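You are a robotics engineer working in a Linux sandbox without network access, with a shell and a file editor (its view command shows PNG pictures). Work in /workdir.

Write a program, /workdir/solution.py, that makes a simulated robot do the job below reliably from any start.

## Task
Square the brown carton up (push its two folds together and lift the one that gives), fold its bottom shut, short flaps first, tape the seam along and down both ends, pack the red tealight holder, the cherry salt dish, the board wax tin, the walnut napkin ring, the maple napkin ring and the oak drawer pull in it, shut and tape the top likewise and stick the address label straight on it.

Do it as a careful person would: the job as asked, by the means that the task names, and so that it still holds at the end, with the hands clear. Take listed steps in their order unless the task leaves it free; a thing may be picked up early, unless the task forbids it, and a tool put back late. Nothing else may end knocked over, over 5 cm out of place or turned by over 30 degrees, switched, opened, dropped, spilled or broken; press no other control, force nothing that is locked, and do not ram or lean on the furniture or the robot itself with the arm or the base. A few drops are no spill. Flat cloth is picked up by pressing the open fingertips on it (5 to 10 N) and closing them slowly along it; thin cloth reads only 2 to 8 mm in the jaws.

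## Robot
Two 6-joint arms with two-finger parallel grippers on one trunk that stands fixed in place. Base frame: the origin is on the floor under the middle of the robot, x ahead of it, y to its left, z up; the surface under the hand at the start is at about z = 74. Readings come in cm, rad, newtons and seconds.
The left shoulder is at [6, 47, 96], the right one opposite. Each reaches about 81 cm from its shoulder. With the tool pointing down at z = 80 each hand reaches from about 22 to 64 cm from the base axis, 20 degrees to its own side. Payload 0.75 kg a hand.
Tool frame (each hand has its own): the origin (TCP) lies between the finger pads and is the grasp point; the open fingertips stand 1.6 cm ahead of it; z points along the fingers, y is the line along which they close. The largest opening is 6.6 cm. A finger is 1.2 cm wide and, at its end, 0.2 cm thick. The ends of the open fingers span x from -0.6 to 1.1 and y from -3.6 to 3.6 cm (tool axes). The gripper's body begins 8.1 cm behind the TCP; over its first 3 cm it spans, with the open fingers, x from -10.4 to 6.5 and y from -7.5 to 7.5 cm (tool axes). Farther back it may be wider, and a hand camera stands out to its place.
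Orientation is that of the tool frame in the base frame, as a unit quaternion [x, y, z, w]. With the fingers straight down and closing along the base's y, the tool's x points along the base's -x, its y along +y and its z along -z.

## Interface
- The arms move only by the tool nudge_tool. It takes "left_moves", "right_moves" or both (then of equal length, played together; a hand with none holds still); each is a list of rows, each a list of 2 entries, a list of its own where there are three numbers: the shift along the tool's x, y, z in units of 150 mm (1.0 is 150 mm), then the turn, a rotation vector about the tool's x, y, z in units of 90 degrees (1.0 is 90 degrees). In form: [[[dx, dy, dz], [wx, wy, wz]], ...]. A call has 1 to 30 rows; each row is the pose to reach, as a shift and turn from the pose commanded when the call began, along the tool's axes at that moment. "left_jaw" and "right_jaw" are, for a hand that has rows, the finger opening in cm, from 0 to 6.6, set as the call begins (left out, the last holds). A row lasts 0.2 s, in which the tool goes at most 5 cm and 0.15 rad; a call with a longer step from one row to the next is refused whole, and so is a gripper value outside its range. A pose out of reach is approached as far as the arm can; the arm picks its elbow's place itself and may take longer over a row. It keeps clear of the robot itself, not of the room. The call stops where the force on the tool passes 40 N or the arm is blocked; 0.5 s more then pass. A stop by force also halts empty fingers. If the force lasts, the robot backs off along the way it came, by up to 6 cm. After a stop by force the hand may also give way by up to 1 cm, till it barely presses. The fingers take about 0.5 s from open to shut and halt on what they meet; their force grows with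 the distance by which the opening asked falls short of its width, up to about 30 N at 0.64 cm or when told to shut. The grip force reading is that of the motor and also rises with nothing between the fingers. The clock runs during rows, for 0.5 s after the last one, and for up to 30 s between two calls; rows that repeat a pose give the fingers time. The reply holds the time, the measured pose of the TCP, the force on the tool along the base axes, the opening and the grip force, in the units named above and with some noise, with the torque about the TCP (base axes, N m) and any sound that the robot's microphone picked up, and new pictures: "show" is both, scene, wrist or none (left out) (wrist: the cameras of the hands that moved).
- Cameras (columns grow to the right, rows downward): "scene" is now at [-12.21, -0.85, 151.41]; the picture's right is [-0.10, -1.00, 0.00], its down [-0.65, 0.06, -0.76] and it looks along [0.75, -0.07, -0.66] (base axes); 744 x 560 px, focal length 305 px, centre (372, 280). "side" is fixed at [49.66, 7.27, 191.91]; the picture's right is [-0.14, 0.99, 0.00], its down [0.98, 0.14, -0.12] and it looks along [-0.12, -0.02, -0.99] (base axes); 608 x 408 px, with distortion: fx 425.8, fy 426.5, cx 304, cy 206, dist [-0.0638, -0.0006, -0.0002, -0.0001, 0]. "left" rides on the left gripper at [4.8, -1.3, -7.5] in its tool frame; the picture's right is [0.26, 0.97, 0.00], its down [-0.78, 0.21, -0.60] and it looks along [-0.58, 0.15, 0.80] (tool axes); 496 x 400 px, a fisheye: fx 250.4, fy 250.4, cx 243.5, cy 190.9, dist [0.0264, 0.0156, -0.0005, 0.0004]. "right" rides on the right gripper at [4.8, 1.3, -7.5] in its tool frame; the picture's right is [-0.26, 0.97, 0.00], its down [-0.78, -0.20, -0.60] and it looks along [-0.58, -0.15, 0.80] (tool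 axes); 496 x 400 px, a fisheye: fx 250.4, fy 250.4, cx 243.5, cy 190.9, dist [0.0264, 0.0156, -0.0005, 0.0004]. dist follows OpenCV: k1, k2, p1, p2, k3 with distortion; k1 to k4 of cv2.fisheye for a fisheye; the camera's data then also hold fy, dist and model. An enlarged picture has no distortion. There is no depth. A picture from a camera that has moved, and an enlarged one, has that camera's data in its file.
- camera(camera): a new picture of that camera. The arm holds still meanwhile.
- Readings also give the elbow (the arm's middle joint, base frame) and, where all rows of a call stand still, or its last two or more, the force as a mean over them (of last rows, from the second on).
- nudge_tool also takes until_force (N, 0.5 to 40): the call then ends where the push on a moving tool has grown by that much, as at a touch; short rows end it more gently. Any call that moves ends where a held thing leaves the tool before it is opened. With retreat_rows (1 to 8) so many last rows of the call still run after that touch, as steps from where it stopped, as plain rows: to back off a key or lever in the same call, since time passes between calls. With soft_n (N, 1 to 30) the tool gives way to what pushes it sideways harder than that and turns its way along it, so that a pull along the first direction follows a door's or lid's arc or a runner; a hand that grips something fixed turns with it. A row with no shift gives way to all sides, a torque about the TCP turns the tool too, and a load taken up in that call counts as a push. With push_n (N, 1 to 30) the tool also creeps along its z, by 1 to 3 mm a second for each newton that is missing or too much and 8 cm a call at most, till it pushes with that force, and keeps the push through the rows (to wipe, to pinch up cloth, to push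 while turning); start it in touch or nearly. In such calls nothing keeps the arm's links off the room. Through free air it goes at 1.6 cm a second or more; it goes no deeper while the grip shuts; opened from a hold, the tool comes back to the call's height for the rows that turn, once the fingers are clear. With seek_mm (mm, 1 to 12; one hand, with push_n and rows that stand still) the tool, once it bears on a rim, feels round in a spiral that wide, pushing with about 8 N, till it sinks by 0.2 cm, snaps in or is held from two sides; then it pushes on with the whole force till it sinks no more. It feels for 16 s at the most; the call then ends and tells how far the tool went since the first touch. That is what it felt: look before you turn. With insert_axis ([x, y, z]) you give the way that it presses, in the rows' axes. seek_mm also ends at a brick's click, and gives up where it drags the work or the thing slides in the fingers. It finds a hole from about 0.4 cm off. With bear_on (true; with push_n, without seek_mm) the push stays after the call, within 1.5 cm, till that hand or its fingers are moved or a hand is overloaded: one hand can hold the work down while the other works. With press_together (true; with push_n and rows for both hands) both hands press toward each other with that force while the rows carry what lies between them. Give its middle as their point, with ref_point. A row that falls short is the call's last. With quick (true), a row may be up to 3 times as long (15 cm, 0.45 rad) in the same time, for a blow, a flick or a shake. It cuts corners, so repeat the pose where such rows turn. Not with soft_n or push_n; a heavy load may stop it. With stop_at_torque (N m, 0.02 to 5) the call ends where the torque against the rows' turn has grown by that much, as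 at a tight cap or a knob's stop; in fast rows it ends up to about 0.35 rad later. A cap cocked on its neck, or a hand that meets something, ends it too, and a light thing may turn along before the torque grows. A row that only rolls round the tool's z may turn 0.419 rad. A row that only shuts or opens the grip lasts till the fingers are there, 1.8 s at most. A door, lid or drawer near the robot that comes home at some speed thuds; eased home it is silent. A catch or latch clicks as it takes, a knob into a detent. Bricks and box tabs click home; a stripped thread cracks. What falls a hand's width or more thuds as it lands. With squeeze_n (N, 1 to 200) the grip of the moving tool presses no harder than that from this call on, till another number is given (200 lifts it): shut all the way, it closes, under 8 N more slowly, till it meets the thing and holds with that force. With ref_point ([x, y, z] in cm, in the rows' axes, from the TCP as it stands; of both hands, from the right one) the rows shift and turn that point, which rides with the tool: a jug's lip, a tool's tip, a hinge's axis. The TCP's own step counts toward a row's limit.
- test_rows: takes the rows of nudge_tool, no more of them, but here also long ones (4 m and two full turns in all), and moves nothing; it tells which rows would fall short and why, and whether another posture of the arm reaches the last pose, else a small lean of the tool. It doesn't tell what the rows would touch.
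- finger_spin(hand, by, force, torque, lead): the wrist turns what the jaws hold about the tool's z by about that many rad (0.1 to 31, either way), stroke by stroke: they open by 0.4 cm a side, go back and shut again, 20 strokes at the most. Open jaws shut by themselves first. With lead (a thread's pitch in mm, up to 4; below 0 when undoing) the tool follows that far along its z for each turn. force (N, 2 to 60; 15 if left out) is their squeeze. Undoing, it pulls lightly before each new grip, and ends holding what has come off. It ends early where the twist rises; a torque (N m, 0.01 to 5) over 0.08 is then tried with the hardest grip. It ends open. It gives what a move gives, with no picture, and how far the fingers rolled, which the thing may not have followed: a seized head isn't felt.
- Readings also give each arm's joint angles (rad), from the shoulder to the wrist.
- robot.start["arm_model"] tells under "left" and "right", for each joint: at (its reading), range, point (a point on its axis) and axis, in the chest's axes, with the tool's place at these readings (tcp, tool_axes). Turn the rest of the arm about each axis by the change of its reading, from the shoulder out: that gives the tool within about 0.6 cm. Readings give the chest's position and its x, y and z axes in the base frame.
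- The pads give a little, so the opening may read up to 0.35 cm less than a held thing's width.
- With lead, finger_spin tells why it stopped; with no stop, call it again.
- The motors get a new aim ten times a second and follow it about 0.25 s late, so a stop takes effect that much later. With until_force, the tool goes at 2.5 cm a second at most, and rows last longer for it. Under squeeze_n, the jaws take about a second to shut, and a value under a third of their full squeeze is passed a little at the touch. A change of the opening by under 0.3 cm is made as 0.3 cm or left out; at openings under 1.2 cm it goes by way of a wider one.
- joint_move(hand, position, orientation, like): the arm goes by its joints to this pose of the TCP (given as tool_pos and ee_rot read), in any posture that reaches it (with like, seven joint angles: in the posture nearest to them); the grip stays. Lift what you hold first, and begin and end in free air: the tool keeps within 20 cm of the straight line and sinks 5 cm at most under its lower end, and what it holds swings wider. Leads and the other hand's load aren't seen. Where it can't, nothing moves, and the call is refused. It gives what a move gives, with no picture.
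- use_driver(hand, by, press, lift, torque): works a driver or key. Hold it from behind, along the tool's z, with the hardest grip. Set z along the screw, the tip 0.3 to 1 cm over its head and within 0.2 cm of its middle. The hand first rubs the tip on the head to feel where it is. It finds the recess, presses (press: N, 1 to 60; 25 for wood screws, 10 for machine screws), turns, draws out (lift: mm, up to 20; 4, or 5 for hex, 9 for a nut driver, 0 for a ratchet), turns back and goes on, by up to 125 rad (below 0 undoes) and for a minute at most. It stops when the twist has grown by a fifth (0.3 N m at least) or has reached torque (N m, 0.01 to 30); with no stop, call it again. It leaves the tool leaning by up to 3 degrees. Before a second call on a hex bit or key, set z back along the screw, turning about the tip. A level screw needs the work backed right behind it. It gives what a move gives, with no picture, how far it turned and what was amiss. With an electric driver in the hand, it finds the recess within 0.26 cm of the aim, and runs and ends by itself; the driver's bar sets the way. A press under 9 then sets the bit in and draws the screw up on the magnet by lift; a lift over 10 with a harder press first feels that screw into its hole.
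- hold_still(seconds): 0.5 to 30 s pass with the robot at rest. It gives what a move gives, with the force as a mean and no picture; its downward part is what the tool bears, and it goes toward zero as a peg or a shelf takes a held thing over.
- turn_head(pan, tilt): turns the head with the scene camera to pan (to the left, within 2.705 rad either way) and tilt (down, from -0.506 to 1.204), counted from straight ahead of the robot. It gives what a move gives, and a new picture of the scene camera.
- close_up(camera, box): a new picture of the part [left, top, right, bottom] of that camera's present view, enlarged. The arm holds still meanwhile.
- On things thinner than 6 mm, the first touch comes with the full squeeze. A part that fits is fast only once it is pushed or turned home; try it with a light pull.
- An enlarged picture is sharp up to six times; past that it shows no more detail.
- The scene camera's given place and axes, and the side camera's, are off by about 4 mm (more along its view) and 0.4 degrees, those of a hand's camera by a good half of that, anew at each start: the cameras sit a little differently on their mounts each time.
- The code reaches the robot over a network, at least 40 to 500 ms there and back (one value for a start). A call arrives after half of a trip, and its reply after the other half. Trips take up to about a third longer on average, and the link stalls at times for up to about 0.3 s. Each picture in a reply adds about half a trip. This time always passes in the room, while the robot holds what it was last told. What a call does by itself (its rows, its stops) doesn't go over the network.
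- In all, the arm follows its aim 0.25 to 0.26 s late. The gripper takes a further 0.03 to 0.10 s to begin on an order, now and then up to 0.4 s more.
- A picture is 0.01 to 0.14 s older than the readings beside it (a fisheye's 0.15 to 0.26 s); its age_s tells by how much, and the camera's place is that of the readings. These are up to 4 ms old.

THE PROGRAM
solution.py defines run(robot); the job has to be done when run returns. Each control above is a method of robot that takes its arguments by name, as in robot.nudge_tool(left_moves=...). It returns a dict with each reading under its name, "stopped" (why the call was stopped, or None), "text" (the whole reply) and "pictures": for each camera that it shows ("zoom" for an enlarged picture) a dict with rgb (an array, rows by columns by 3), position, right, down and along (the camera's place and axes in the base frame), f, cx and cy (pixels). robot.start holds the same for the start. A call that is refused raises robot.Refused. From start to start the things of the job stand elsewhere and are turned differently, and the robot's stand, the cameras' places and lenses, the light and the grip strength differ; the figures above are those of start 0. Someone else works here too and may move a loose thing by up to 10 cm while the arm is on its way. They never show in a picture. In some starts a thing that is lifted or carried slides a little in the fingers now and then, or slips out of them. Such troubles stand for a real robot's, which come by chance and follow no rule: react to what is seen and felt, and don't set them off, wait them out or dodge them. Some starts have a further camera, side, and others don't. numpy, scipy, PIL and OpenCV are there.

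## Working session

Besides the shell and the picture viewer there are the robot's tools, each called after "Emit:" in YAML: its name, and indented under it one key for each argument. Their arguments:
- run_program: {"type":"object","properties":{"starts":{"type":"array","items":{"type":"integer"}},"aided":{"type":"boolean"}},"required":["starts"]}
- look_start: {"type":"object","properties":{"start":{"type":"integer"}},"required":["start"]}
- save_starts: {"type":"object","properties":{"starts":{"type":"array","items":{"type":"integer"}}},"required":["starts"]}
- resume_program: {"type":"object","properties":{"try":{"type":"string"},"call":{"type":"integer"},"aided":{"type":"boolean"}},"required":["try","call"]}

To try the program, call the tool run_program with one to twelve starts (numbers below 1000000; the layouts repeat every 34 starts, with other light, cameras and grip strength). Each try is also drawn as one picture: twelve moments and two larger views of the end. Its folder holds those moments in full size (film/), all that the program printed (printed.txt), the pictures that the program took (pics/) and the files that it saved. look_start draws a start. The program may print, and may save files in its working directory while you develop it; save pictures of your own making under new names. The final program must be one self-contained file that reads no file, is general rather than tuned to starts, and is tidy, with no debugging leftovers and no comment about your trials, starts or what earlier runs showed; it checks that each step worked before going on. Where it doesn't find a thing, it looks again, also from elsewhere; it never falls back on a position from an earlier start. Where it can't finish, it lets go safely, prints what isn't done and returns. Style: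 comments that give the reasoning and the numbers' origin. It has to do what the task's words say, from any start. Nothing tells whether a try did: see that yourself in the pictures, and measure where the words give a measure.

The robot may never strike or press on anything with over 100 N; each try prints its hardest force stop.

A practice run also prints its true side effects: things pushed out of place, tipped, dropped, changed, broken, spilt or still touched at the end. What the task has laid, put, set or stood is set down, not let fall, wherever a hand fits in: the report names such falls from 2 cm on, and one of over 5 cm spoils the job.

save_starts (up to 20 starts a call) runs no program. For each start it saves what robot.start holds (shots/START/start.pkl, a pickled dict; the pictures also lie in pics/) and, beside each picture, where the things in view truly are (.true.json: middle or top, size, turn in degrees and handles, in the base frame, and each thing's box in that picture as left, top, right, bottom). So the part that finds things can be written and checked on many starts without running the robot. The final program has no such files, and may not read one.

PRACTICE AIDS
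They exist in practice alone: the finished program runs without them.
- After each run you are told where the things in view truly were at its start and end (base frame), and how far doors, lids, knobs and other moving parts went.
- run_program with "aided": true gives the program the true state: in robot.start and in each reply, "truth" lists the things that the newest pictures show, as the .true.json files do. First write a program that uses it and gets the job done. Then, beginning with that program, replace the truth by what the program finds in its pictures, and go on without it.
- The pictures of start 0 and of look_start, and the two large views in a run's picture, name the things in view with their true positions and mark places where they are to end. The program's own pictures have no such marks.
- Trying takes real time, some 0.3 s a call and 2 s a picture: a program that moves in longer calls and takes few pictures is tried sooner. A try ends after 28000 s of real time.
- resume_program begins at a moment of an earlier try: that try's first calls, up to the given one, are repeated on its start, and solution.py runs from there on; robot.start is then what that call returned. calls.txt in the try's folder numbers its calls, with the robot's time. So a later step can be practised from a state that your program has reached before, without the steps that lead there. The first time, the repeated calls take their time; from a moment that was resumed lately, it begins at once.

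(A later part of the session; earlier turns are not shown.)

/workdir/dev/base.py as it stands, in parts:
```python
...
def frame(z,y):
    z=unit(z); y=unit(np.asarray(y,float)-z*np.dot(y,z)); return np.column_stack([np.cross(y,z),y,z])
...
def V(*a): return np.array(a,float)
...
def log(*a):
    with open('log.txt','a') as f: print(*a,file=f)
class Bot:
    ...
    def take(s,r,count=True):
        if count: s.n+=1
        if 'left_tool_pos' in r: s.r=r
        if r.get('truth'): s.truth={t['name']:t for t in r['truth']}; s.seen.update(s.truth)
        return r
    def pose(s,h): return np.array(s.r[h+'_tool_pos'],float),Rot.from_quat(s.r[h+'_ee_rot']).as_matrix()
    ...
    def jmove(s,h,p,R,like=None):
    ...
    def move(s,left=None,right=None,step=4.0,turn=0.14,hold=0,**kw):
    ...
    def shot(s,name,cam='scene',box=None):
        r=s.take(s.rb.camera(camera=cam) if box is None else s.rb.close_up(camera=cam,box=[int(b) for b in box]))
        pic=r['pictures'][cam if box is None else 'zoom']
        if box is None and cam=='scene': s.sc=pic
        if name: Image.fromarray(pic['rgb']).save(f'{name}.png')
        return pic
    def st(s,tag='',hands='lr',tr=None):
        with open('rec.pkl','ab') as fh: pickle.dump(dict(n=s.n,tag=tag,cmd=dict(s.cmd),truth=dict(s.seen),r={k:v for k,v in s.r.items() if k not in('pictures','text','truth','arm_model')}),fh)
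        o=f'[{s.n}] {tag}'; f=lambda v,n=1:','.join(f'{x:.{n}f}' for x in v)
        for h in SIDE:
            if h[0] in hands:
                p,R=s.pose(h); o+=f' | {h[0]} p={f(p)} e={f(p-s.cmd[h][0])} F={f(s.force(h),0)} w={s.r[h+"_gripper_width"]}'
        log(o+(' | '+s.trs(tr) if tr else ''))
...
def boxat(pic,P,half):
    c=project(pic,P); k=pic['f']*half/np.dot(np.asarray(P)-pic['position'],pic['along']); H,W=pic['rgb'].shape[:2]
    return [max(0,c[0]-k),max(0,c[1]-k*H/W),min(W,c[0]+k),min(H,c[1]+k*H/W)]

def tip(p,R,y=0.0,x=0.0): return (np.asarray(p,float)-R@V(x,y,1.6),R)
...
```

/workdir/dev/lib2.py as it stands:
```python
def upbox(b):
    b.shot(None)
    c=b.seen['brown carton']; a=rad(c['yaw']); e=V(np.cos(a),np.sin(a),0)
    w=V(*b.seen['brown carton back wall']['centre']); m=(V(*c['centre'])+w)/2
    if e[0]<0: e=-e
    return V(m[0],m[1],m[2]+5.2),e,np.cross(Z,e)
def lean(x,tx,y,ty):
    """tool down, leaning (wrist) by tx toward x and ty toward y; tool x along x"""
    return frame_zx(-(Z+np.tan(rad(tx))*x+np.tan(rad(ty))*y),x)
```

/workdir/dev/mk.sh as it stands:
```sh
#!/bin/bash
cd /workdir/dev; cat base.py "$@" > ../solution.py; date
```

```bash
cd /workdir/dev; cat >> lib2.py <<'E'
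T_B='lB rB bB fB bw'
def short_flaps(b,c,e,n,T=T_B):
    # inward, height, lean right, lean left
    path=[(-2.8,6.3,-3,15),(1.5,6.3,0,15),(4.5,5.2,8,16),(6.2,3,13,18),(5.8,0,14,18),(4.5,-2,8,10),(2.5,-3.2,2,2),(1.2,-3.6,0,0)]
    def S(sg,i,h,lr,ll):
        R=lean(sg*-n,15,sg*e,lr if sg>0 else ll)
        return tip(c+sg*(e*(11-i)+2.5*n)+Z*(h-0.4),R)
    def both(P,**kw): b.move(left=[S(-1,*p) for p in P],right=[S(1,*p) for p in P],**kw)
    L0,R0=S(-1,*path[0]),S(1,*path[0])
    b.jmove('left',L0[0]+8*Z+8*n,L0[1]); b.jmove('right',V(38,-27,108),R0[1])
    b.move(left=(L0[0]+5*Z,L0[1]),right=(R0[0]-10*n+1*Z,R0[1]),left_jaw=0,right_jaw=0)
    both(path[:1]); b.st('pre',tr=T)
    for p in path[1:]:
        both([p],step=1); b.st(f'{p}',tr=T)
    b.take(b.rb.hold_still(seconds=4)); b.st('held',tr=T)
    both([(3,-1,3,5),(3,5,3,10),(3,9,-3,15)],step=1.5); b.st('free',tr=T)
    b.move(left=(b.cmd['left'][0]+5*Z+3*n,None),right=(b.cmd['right'][0]+3*Z-8*n,None))
    b.move(left=(V(26,22,110),None),right=(V(36,-27,108),None))
def long_flaps(b,c,e,n,T=T_B):
    RR=lean(n,-30,e,0); RL=lean(-n,-30,e,-10)
    path=[(-2.8,6.6),(2,6.6),(5,5.2),(6.5,2.5),(6.3,-0.3)]
    def S(sg,R,i,h): return tip(c+sg*n*(8.2-i)+Z*h,R)
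    def both(P,**kw): return b.move(left=[S(1,RL,*p) for p in P],right=[S(-1,RR,*p) for p in P],**kw)
    b.jmove('left',V(34,22,106),RL); b.jmove('right',V(34,-22,108),RR)
    both(path[:1],left_jaw=0,right_jaw=0); b.st('pre',tr=T)
    for p in path[1:]:
        r=both([p],step=1); b.st(f'{p}',tr=T)
        if r['stopped']: raise SystemExit
    b.take(b.rb.hold_still(seconds=5))
    both([(5,4),(3,8)],step=1.5); b.st('back',tr=T)
    b.move(left=(b.cmd['left'][0]+5*Z,None),right=(V(34,-22,108),None)); b.st('free',tr=T)
def hold(b,c,e,n,at=-7,T=T_B):
    RH=frame(-Z+0.35*e,n)
    b.jmove('left',tip(c+at*e+14*Z,RH)[0],RH)
    b.move(left=tip(c+at*e+8*Z,RH),left_jaw=6.6); b.st('above','l',tr=T)
    b.move(left=tip(c+at*e+0.0*Z,RH),step=1); b.st('hold','l',tr=T)
E
cat > e13.py <<'E'
def run(robot):
    b=Bot(robot)
    p,R=b.pose('left')
    b.move(left=[(p-3*R[:,2]+6*Z,R),(p-3*R[:,2]+7*Z+V(-6,14,0),R)],right=(V(36,-27,108),None))
    c,e,n=upbox(b); bx=boxat(b.sc,c,20); log(c,e)
    short_flaps(b,c,e,n); b.shot('s1','scene',bx)
    c,e,n=upbox(b); b.st('short done',tr=T_B)
    long_flaps(b,c,e,n); b.shot('s2','scene',bx)
    c,e,n=upbox(b)
    hold(b,c,e,n); b.shot('s3','scene',bx)
E
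./mk.sh lib2.py e13.py; python3 mock.py 33 16
```

```text
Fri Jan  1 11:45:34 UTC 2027
mock ABORT [38.45 -3.25 92.3 ] [ 0.93 -0.37  0.  ]
  UNREACHABLE right row 2 of 3 [51.95 -6.45 99.74]
```

```bash
cd /workdir/dev; sed -i 's/path=\[(-2.8,6.3,-3,15),(1.5,6.3,0,15)/path=[(-2.5,6.3,-10,15),(1.5,6.3,-3,15)/; s/(3,9,-3,15)/(3,9,-8,15)/' lib2.py; ./mk.sh lib2.py e13.py; python3 mock.py 33 16
```

```text
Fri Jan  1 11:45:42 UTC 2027
mock ok
```

Emit:
resume_program:
  try: "033_start27"
  call: 46
  aided: true

```text
start 27: the program ran to its end; ended at 184 s after 35 calls; force stops 0; side effects: carton back bottom is still touched; carton front bottom is still touched; picture: runs/039_start27/film.png
truly, at the start (base frame, cm): brown carton middle [37.0, 18.4, 74.2], turned -89.0 degrees; red tealight holder middle [51.9, 47.2, 76.9], turned -100.0 degrees; brown carton inside top [32.6, 18.3, 82.3], turned -89.0 degrees; cherry salt dish middle [33.2, 41.6, 76.7], turned -100.0 degrees; board wax tin middle [50.4, 38.6, 76.3], turned -100.0 degrees; walnut napkin ring middle [34.8, 50.3, 76.7], turned -100.0 degrees; maple napkin ring middle [41.8, 40.1, 76.7], turned -100.0 degrees; oak drawer pull middle [43.4, 48.7, 76.9], turned -100.0 degrees; address label middle [49.7, -41.0, 81.5], turned -90.0 degrees; brown carton back bottom flap middle [28.3, 2.2, 75.1], turned to 0.0 degrees (shut 90.0, open 0.0); brown carton back wall middle [37.4, 2.4, 75.1], turned to 178.0 degrees (shut 90.0, open 0.0); brown carton back top flap middle [46.5, 2.6, 75.1], turned to 0.0 degrees (shut 90.0, open 0.0); brown carton front bottom flap middle [27.9, 18.2, 74.2], turned to 0.0 degrees (shut 90.0, open 0.0); brown carton left bottom flap middle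 [28.2, 21.2, 74.8], turned to 0.0 degrees (shut 90.0, open 0.0); brown carton left wall middle [37.0, 21.4, 74.8], turned to 2.0 degrees (shut 90.0, open 0.0); brown carton front top flap middle [46.2, 18.6, 74.2], turned to 0.0 degrees (shut 90.0, open 0.0)
truly, at the end (base frame, cm): brown carton middle [35.6, -10.1, 87.1], turned -22.0 degrees; red tealight holder middle [51.9, 47.2, 76.9], turned -100.0 degrees; brown carton inside top [38.7, -2.5, 91.6], turned -22.0 degrees; cherry salt dish middle [33.2, 41.6, 76.7], turned -100.0 degrees; board wax tin middle [50.4, 38.6, 76.3], turned -100.0 degrees; walnut napkin ring middle [34.8, 50.3, 76.7], turned -100.0 degrees; maple napkin ring middle [41.8, 40.1, 76.7], turned -100.0 degrees; oak drawer pull middle [43.4, 48.7, 76.9], turned -100.0 degrees; address label middle [49.7, -41.0, 81.5], turned -90.0 degrees; brown carton left bottom flap middle [32.1, 0.3, 91.8], turned to 89.9 degrees (shut 90.0, open 0.0); brown carton left wall middle [28.3, 1.8, 87.1], turned to 90.4 degrees (shut 90.0, open 0.0); brown carton front bottom flap middle [37.1, -6.3, 92.6], turned to 85.1 degrees (shut 90.0, open 0.0); brown carton back bottom flap middle [40.2, 1.4, 92.2], turned to 90.2 degrees (shut 90.0, open 0.0); brown carton back wall middle [41.7, 5.1, 87.1], turned to 89.6 degrees (shut 90.0, open 0.0); brown carton right bottom flap middle [45.2, -5.2, 91.8], turned to 89.9 degrees (shut 90.0, open 0.0); brown carton left top flap middle [28.3, 1.8, 78.4], turned to -0.0 degrees (shut 90.0, open 0.0)
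truly, parts that move: brown carton back bottom flap turns from 90 (shut) to 0 (open) degrees: 0 at the start, -1.3 to 90.2 on the way, 90.2 at the end; brown carton back wall turns from 90 (shut) to 0 (open) degrees: 178 at the start, 89.6 to 178 on the way, 89.6 at the end; brown carton back top flap turns from 90 (shut) to 0 (open) degrees: 0 at the start, 0 to 0 on the way, 0 at the end; brown carton front bottom flap turns from 90 (shut) to 0 (open) degrees: 0 at the start, 0 to 90.4 on the way, 85.1 at the end; brown carton left bottom flap turns from 90 (shut) to 0 (open) degrees: 0 at the start, 0 to 149.7 on the way, 89.9 at the end; brown carton left wall turns from 90 (shut) to 0 (open) degrees: 2 at the start, 2 to 90.4 on the way, 90.4 at the end; brown carton front top flap turns from 90 (shut) to 0 (open) degrees: 0 at the start, 0 to 0 on the way, 0 at the end; brown carton right bottom flap turns from 90 (shut) to 0 (open) degrees: -0 at the start, -0 to 150.5 on the way, 89.9 at the end
```

```bash
cd /workdir; dev/L 230; python3 dev/util.py 3 480 's[123].png'
```

```text
runs/039_start27
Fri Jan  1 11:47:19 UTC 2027
[38.45 -3.25 92.3 ] [ 0.93 -0.37  0.  ]
[6] pre | l p=24.9,0.1,99.5 e=0.1,0.1,-0.2 F=0,-0,1 w=0.0 | r p=51.2,-6.5,98.3 e=-0.3,-0.2,-1.4 F=-6,-5,-3 w=0.0 | C [34.8, -10.6, 87.1] yaw -22 tilt 90 bB=-1 bw=95 fB=0 lB=0 rB=0
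[7] (1.5, 6.3, -3, 15) | l p=27.4,-1.5,98.7 e=-1.1,0.0,-1.0 F=-6,6,-1 w=0.0 | r p=49.1,-5.8,97.5 e=1.1,-0.9,-2.2 F=10,7,2 w=0.0 | C [34.7, -10.9, 87.1] yaw -21 tilt 90 bB=-1 bw=94 fB=0 lB=10 rB=13
[8] (4.5, 5.2, 8, 16) | l p=29.2,-3.0,97.7 e=-2.0,-0.3,-0.9 F=-6,4,1 w=0.0 | r p=47.4,-5.3,97.6 e=1.9,-1.5,-1.0 F=9,3,6 w=0.0 | C [34.9, -11.4, 87.1] yaw -19 tilt 90 bB=-1 bw=90 fB=0 lB=40 rB=21
[9] (6.2, 3, 13, 18) | l p=31.0,-3.6,95.9 e=-1.8,-0.4,-0.5 F=-5,4,3 w=0.0 | r p=45.6,-4.6,95.3 e=1.6,-1.4,-1.1 F=9,2,5 w=0.0 | C [35.0, -11.4, 87.1] yaw -19 tilt 90 bB=-1 bw=91 fB=0 lB=66 rB=64
[10] (5.8, 0, 14, 18) | l p=31.7,-3.5,93.6 e=-0.7,-0.4,0.2 F=0,-2,5 w=0.0 | r p=45.2,-4.1,93.3 e=0.8,-0.7,-0.1 F=6,2,7 w=0.0 | C [35.1, -11.0, 87.1] yaw -19 tilt 90 bB=-1 bw=91 fB=0 lB=89 rB=94
[11] (4.5, -2, 8, 10) | l p=31.5,-2.5,91.0 e=0.1,0.2,-0.4 F=-1,3,2 w=0.0 | r p=44.9,-3.6,89.8 e=-0.5,0.2,-1.6 F=3,4,2 w=0.0 | C [34.8, -10.4, 87.1] yaw -21 tilt 90 bw=90 fB=0 lB=114 rB=136
[12] (2.5, -3.2, 2, 2) | l p=30.6,-1.3,89.7 e=0.8,0.6,-0.5 F=-0,4,1 w=0.0 | r p=45.6,-3.4,89.2 e=-1.5,1.1,-1.1 F=-1,5,7 w=0.0 | C [34.7, -9.9, 87.1] yaw -21 tilt 90 bw=90 fB=0 lB=132 rB=149
[13] (1.2, -3.6, 0, 0) | l p=30.0,-1.0,89.3 e=1.4,0.5,-0.5 F=5,-3,2 w=0.0 | r p=46.3,-3.4,89.2 e=-2.0,1.6,-0.7 F=-4,3,4 w=0.0 | C [35.2, -9.9, 87.1] yaw -21 tilt 90 bw=92 lB=146 rB=150
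[14] held | l p=29.8,-1.0,89.2 e=1.2,0.5,-0.7 F=4,-1,0 w=0.0 | r p=46.4,-3.5,89.2 e=-1.9,1.5,-0.7 F=-4,1,4 w=0.0 | C [35.2, -9.9, 87.2] yaw -21 tilt 90 bw=92 lB=150 rB=150
[15] free | l p=29.9,-1.9,99.8 e=0.0,0.2,-2.6 F=1,-1,-2 w=0.0 | r p=46.4,-4.1,99.9 e=-0.1,0.1,-2.5 F=-0,-0,-3 w=0.0 | C [35.3, -10.3, 87.1] yaw -24 tilt 90 bB=-1 bw=92 fB=0 lB=95 rB=96
[19] short done | l p=26.3,21.7,109.5 e=0.3,-0.3,-0.5 F=2,-2,2 w=0.0 | r p=36.3,-26.8,107.2 e=0.3,0.2,-0.8 F=4,3,1 w=0.0 | C [35.3, -10.3, 87.1] yaw -24 tilt 90 bB=-1 fB=0 lB=95 rB=96
[22] pre | l p=43.2,8.1,99.4 e=-0.2,0.2,-0.9 F=-4,3,-2 w=0.0 | r p=34.0,-14.0,100.0 e=-0.2,-0.2,-0.3 F=1,0,2 w=0.0 | C [35.3, -10.3, 87.1] yaw -24 tilt 90 bB=-1 bw=92 fB=0 lB=95 rB=96
[23] (2, 6.6) | l p=42.7,5.0,99.3 e=1.1,1.6,-1.0 F=-2,8,1 w=0.0 | r p=36.2,-10.3,99.4 e=0.1,-0.9,-0.9 F=-4,-8,-1 w=0.0 | C [35.8, -10.2, 87.1] yaw -22 tilt 90 bB=10 bw=92 fB=11 lB=94 rB=95
[24] (5, 5.2) | l p=42.2,2.8,98.0 e=1.9,2.1,-0.8 F=-0,9,1 w=0.0 | r p=37.4,-7.8,97.9 e=0.2,-1.2,-1.0 F=-6,-10,2 w=0.0 | C [36.0, -9.9, 87.1] yaw -22 tilt 90 bB=34 bw=92 fB=40 lB=94 rB=94
[25] (6.5, 2.5) | l p=41.4,0.8,96.0 e=1.7,1.5,-0.2 F=0,6,5 w=0.0 | r p=38.1,-6.3,95.5 e=0.2,-1.0,-0.7 F=-5,-8,5 w=0.0 | C [36.0, -9.9, 87.1] yaw -22 tilt 90 bB=59 bw=92 fB=73 lB=94 rB=93
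[26] (6.3, -0.3) | l p=41.1,0.4,93.7 e=1.3,0.9,0.3 F=4,1,6 w=0.0 | r p=38.3,-5.6,94.2 e=0.5,-0.1,0.9 F=0,-3,14 w=0.0 | C [36.1, -9.6, 87.1] yaw -22 tilt 90 bB=84 bw=92 fB=90 lB=94 rB=93
[28] back | l p=41.0,2.5,99.1 e=-0.1,-0.0,-2.6 F=-0,0,-2 w=0.0 | r p=36.2,-8.6,99.7 e=-0.2,-0.1,-2.0 F=1,-1,-3 w=0.0 | C [35.6, -10.2, 87.1] yaw -22 tilt 90 bB=50 bw=90 fB=52 lB=88 rB=90
[29] free | l p=41.1,2.5,104.9 e=-0.0,-0.1,-1.8 F=-2,3,-2 w=0.0 | r p=34.3,-21.8,107.3 e=0.3,0.2,-0.7 F=3,2,1 w=0.0 | C [35.6, -10.2, 87.1] yaw -22 tilt 90 bB=50 bw=90 fB=52 lB=88 rB=90
[33] above | l p=31.7,0.2,99.8 e=0.1,-0.0,-2.0 F=3,-8,1 w=6.59 | C [35.6, -10.2, 87.1] yaw -22 tilt 90 bB=50 bw=90 fB=52 lB=88 rB=90
[34] hold | l p=31.6,-0.0,94.4 e=-0.1,-0.2,0.6 F=-1,-2,12 w=6.51 | C [35.6, -10.1, 87.1] yaw -22 tilt 90 bB=90 bw=90 fB=85 lB=90 rB=90
3
```

View /tmp/m.png

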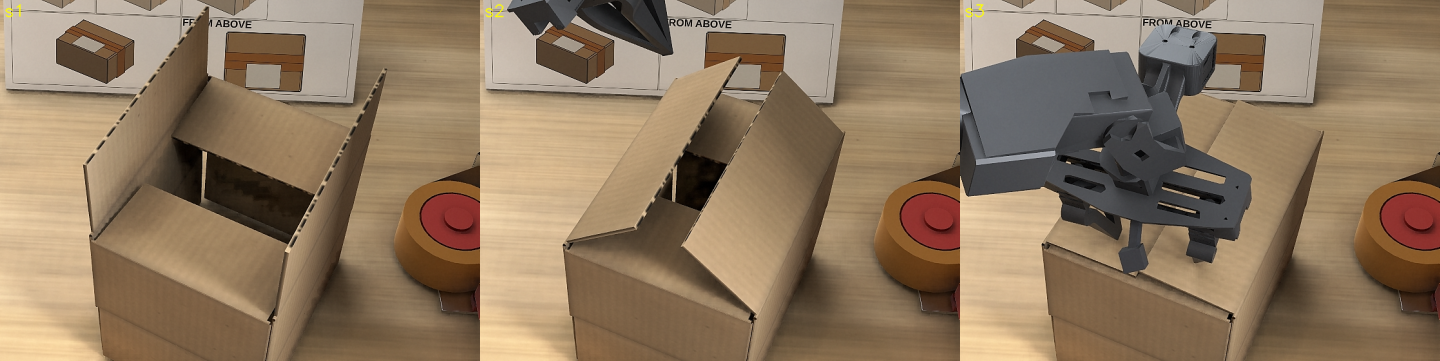

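```bash
cd /workdir; ls dev runs | head -100; cat dev/mk.sh; cat dev/base.py
```

```text
dev:
L
base.py
e1.py
e10.py
e11.py
e12.py
e13.py
e2.py
e3.py
e4.py
e5.py
e6.py
e7.py
e8.py
e9.py
layouts.py
lib2.py
mk.sh
mock.py
util.py

runs:
003_start0
004_start0
005_start0
006_start0
007_start0
008_start1
009_start1
010_start0
011_start0
012_start27
013_start27
014_start27
015_start27
016_start27
017_start27
018_start27
019_start27
020_start27
021_start27
022_start27
023_start27
024_start27
025_start27
026_start27
027_start27
028_start27
029_start27
030_start27
031_start27
032_start27
033_start27
034_start27
035_start27
036_start27
037_start27
038_start27
039_start27
#!/bin/bash
cd /workdir/dev; cat base.py "$@" > ../solution.py; date
import numpy as np, json, time, pickle, re
import cv2
from scipy.spatial.transform import Rotation as Rot
from PIL import Image
np.set_printoptions(precision=2, suppress=True, linewidth=200)
rad=np.radians; deg=np.degrees
X,Y,Z=np.eye(3)
def unit(v):
    v=np.asarray(v,float); return v/np.linalg.norm(v)
def rot(axis,ang): return Rot.from_rotvec(unit(axis)*ang).as_matrix()
def rotvec(R): return Rot.from_matrix(R).as_rotvec()
def frame(z,y):
    z=unit(z); y=unit(np.asarray(y,float)-z*np.dot(y,z)); return np.column_stack([np.cross(y,z),y,z])
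def frame_zx(z,x):
    z=unit(z); x=unit(np.asarray(x,float)-z*np.dot(x,z)); return np.column_stack([x,np.cross(z,x),z])
def V(*a): return np.array(a,float)
DOWN=frame(-Z,Y)
SIDE={'left':1.0,'right':-1.0}
LO=V(-3.054,-1.815,0.035,-3.054,-1.8326,-3.054); HI=V(3.054,1.2217,3.107,3.054,2.199,3.054)
UP,FORE,HAND,BEND=30.59,30.0,20.0,0.1974
def fk(hand,q):
    s=SIDE[hand]
    R1=rot(Z,-s*q[0]); sh=V(6,47*s,96)
    el=sh+R1@rot(Y,q[1]+BEND)@Z*UP
    R3=R1@rot(Y,q[1]+q[2]); wr=el+R3@Z*FORE
    R=R3@rot(Z,-s*q[3])@rot(Y,q[4])@rot(Z,-s*q[5])
    return wr+R@Z*HAND,R,el,wr
def ik(hand,p,R):
    s=SIDE[hand]; w=p-R[:,2]*HAND-V(6,47*s,96)
    d=np.linalg.norm(w); c=(d*d-UP*UP-FORE*FORE)/(2*UP*FORE)
    if abs(c)>1: return []
    e=np.arccos(c); a=np.arctan2(np.hypot(w[0],w[1]),w[2])-np.arctan2(FORE*np.sin(e),UP+FORE*np.cos(e))
    q1=-s*np.arctan2(w[1],w[0]); q2=a-BEND; q3=e+BEND
    M=(rot(Z,-s*q1)@rot(Y,q2+q3)).T@R
    out=[]
    for sg in (1,-1):
        q5=sg*np.arccos(np.clip(M[2,2],-1,1))
        q4=np.arctan2(sg*M[1,2],sg*M[0,2]); q6=np.arctan2(sg*M[2,1],-sg*M[2,0])
        q=V(q1,q2,q3,-s*q4,q5,-s*q6)
        if np.all(q>=LO) and np.all(q<=HI): out.append(q)
    return out
def q6(q7): return np.delete(np.asarray(q7,float),2)
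def q7(q): return [float(v) for v in np.insert(q,2,0.0)]

def log(*a):
    with open('log.txt','a') as f: print(*a,file=f)
class Bot:
    def __init__(s,robot):
        s.rb=robot; s.r=robot.start; s.cmd={}; s.n=0; s.truth={}; s.seen={}
        for h in SIDE: s.cmd[h]=s.pose(h)
        s.take(s.r,False)
    def take(s,r,count=True):
        if count: s.n+=1
        if 'left_tool_pos' in r: s.r=r
        if r.get('truth'): s.truth={t['name']:t for t in r['truth']}; s.seen.update(s.truth)
        return r
    def pose(s,h): return np.array(s.r[h+'_tool_pos'],float),Rot.from_quat(s.r[h+'_ee_rot']).as_matrix()
    def force(s,h): return np.array(s.r[h+'_force'],float)
    def q(s,h): return q6(s.r[h+'_joint angles'])
    def jmove(s,h,p,R,like=None):
        if like is None:
            qs=ik(h,p,R)
            if not qs: log('  UNREACHABLE jmove',h,p); raise SystemExit
            like=min(qs,key=lambda a:np.abs(a-s.q(h)).sum())
        kw={'like':q7(like)}
        r=s.take(s.rb.joint_move(hand=h,position=[float(v) for v in p],orientation=[float(v) for v in Rot.from_matrix(R).as_quat()],**kw))
        s.cmd[h]=(np.array(p,float),R) if not r['stopped'] else s.pose(h)
        if r['stopped']: log('  jmove stopped',r['stopped'])
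        return r
    def move(s,left=None,right=None,step=4.0,turn=0.14,hold=0,**kw):
        ways={h:([w] if isinstance(w,tuple) else list(w)) for h,w in (('left',left),('right',right)) if w is not None}
        n=max(len(w) for w in ways.values())
        rows={h:[] for h in ways}; last={h:s.cmd[h] for h in ways}
        for i in range(n):
            tg={h:w[min(i,len(w)-1)] for h,w in ways.items()}
            tg={h:(np.asarray(t[0],float),last[h][1] if t[1] is None else t[1]) for h,t in tg.items()}
            k=1
            for h in ways:
                k=max(k,int(np.ceil(np.linalg.norm(tg[h][0]-last[h][0])/step-1e-6)),int(np.ceil(np.linalg.norm(rotvec(last[h][1].T@tg[h][1]))/turn-1e-6)))
            for h in ways:
                p0,R0=last[h]; p1,R1=tg[h]; w=rotvec(R0.T@R1)
                rows[h]+=[(p0+(p1-p0)*j/k,R0@Rot.from_rotvec(w*j/k).as_matrix()) for j in range(1,k+1)]
                last[h]=tg[h]
        for h in ways:
            q=s.q(h)
            for i,(p,R) in enumerate(rows[h]):
                qs=ik(h,p,R)
                if not qs: log(f'  UNREACHABLE {h} row {i} of {len(rows[h])}',p); raise SystemExit
                q2=min(qs,key=lambda a:np.abs(a-q).sum())
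                if np.abs(q2-q).max()>0.9: log(f'  JUMP {h} row {i} of {len(rows[h])}',q,q2); raise SystemExit
                q=q2
        for h in ways: rows[h]+=[rows[h][-1]]*hold
        N=len(next(iter(rows.values())))
        for a in range(0,N,30):
            args=dict(kw)
            for h in ways:
                p0,R0=s.cmd[h]
                args[h+'_moves']=[[(R0.T@(p-p0)/15).tolist(),(rotvec(R0.T@R)/(np.pi/2)).tolist()] for p,R in rows[h][a:a+30]]
            r=s.take(s.rb.nudge_tool(**args))
            for h in ways: s.cmd[h]=s.pose(h) if r['stopped'] else rows[h][a:a+30][-1]
            ex=[l for l in r['text'].split('\n') if not re.match(r'(time|left_|right_|chest|head|truth)',l) and 'joints allow' not in l and 'stops so far' not in l and l.strip()]
            if r['stopped']: ex=[l for l in ex if r['stopped'][:20] not in l]
            if ex: log('  text:',' / '.join(ex)[:300])
            if r['stopped']:
                log('  stopped:',r['stopped'].replace('stopped in ','').replace('the force on the tool ','').replace('changed by as much as was asked','TOUCH').split(';')[0][:150]); break
        return r
    def rel(s,h,d,**kw):
        return s.move(**{h:(s.cmd[h][0]+np.asarray(d,float),None)},**kw)
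    def jaw(s,h,w,n=3,**kw):
        return s.move(**{h:s.cmd[h],h+'_jaw':w},hold=n-1,**kw)
    def shot(s,name,cam='scene',box=None):
        r=s.take(s.rb.camera(camera=cam) if box is None else s.rb.close_up(camera=cam,box=[int(b) for b in box]))
        pic=r['pictures'][cam if box is None else 'zoom']
        if box is None and cam=='scene': s.sc=pic
        if name: Image.fromarray(pic['rgb']).save(f'{name}.png')
        return pic
    def st(s,tag='',hands='lr',tr=None):
        with open('rec.pkl','ab') as fh: pickle.dump(dict(n=s.n,tag=tag,cmd=dict(s.cmd),truth=dict(s.seen),r={k:v for k,v in s.r.items() if k not in('pictures','text','truth','arm_model')}),fh)
        o=f'[{s.n}] {tag}'; f=lambda v,n=1:','.join(f'{x:.{n}f}' for x in v)
        for h in SIDE:
            if h[0] in hands:
                p,R=s.pose(h); o+=f' | {h[0]} p={f(p)} e={f(p-s.cmd[h][0])} F={f(s.force(h),0)} w={s.r[h+"_gripper_width"]}'
        log(o+(' | '+s.trs(tr) if tr else ''))
    def tr(s): log('    T:',s.trs('all'))
    def trs(s,keys):
        o=[]
        for n,t in s.truth.items():
            if n=='brown carton': o.insert(0,f'C {t["centre"]} yaw {t["yaw"]:.0f} tilt {t["tilt"]}')
            elif 'now' in t: o.append(''.join(w[0] for w in n[13:].replace(" flap","").replace("bottom","B").replace("top","T").split())+f'={t["now"]:.0f}')
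        return ' '.join(sorted(x for x in o if keys=='all' or x[0]=='C' or x[:2] in keys.split()))
def project(pic,P):
    d=np.asarray(P,float)-pic['position']
    x,y,z=d@pic['right'],d@pic['down'],d@pic['along']
    m=pic.get('model')
    if m=='fisheye':
        r=np.hypot(x,y)+1e-12; t=np.arctan2(r,z); k=pic['dist']; t2=t*t
        td=t*(1+t2*(k[0]+t2*(k[1]+t2*(k[2]+t2*k[3])))); u,v=x*td/r,y*td/r
    else:
        u,v=x/z,y/z
        if m=='radial':
            k1,k2,p1,p2,k3=pic['dist']; r2=u*u+v*v; g=1+r2*(k1+r2*(k2+r2*k3))
            u,v=u*g+2*p1*u*v+p2*(r2+2*u*u),v*g+p1*(r2+2*v*v)+2*p2*u*v
    return np.stack([pic['cx']+pic['f']*u,pic['cy']+pic.get('fy',pic['f'])*v],-1)
def ray(pic,uv):
    uv=np.asarray(uv,float); u=(uv[...,0]-pic['cx'])/pic['f']; v=(uv[...,1]-pic['cy'])/pic.get('fy',pic['f'])
    m=pic.get('model'); w=np.ones_like(u)
    if m=='fisheye':
        td=np.hypot(u,v)+1e-12; t=td.copy(); k=pic['dist']
        for _ in range(8):
            t2=t*t; t=td/(1+t2*(k[0]+t2*(k[1]+t2*(k[2]+t2*k[3]))))
        u,v,w=u*np.sin(t)/td,v*np.sin(t)/td,np.cos(t)
    elif m=='radial':
        k1,k2=pic['dist'][:2]; a,b=u,v
        for _ in range(8):
            r2=a*a+b*b; g=1+r2*(k1+r2*k2); a,b=u/g,v/g
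        u,v=a,b
    d=u[...,None]*pic['right']+v[...,None]*pic['down']+w[...,None]*pic['along']
    return d/np.linalg.norm(d,axis=-1,keepdims=True)
def at_height(pic,uv,z):
    d=ray(pic,uv); return pic['position']+d*((z-pic['position'][2])/d[...,2])[...,None]
def boxat(pic,P,half):
    c=project(pic,P); k=pic['f']*half/np.dot(np.asarray(P)-pic['position'],pic['along']); H,W=pic['rgb'].shape[:2]
    return [max(0,c[0]-k),max(0,c[1]-k*H/W),min(W,c[0]+k),min(H,c[1]+k*H/W)]

def tip(p,R,y=0.0,x=0.0): return (np.asarray(p,float)-R@V(x,y,1.6),R)
CAM_AT={'left':V(4.8,-1.3,-7.5),'right':V(4.8,1.3,-7.5)}
def settle(b,h,p,R=None,n=3,tol=0.08,axes=V(1,1,1)):
    for i in range(n):
        e=(p-b.pose(h)[0])*axes
        if np.abs(e).max()<tol: break
        b.move(**{h:(b.cmd[h][0]+e,R)},hold=1)
def flat(b):
    c=b.seen['brown carton']; a=rad(c['yaw']); u=V(np.cos(a),np.sin(a),0); v=np.cross(Z,u)
    c0=V(*c['centre']); c0[2]=74; A=c0-11*u
    return A,A+22*u,A+38*u,u,v
```

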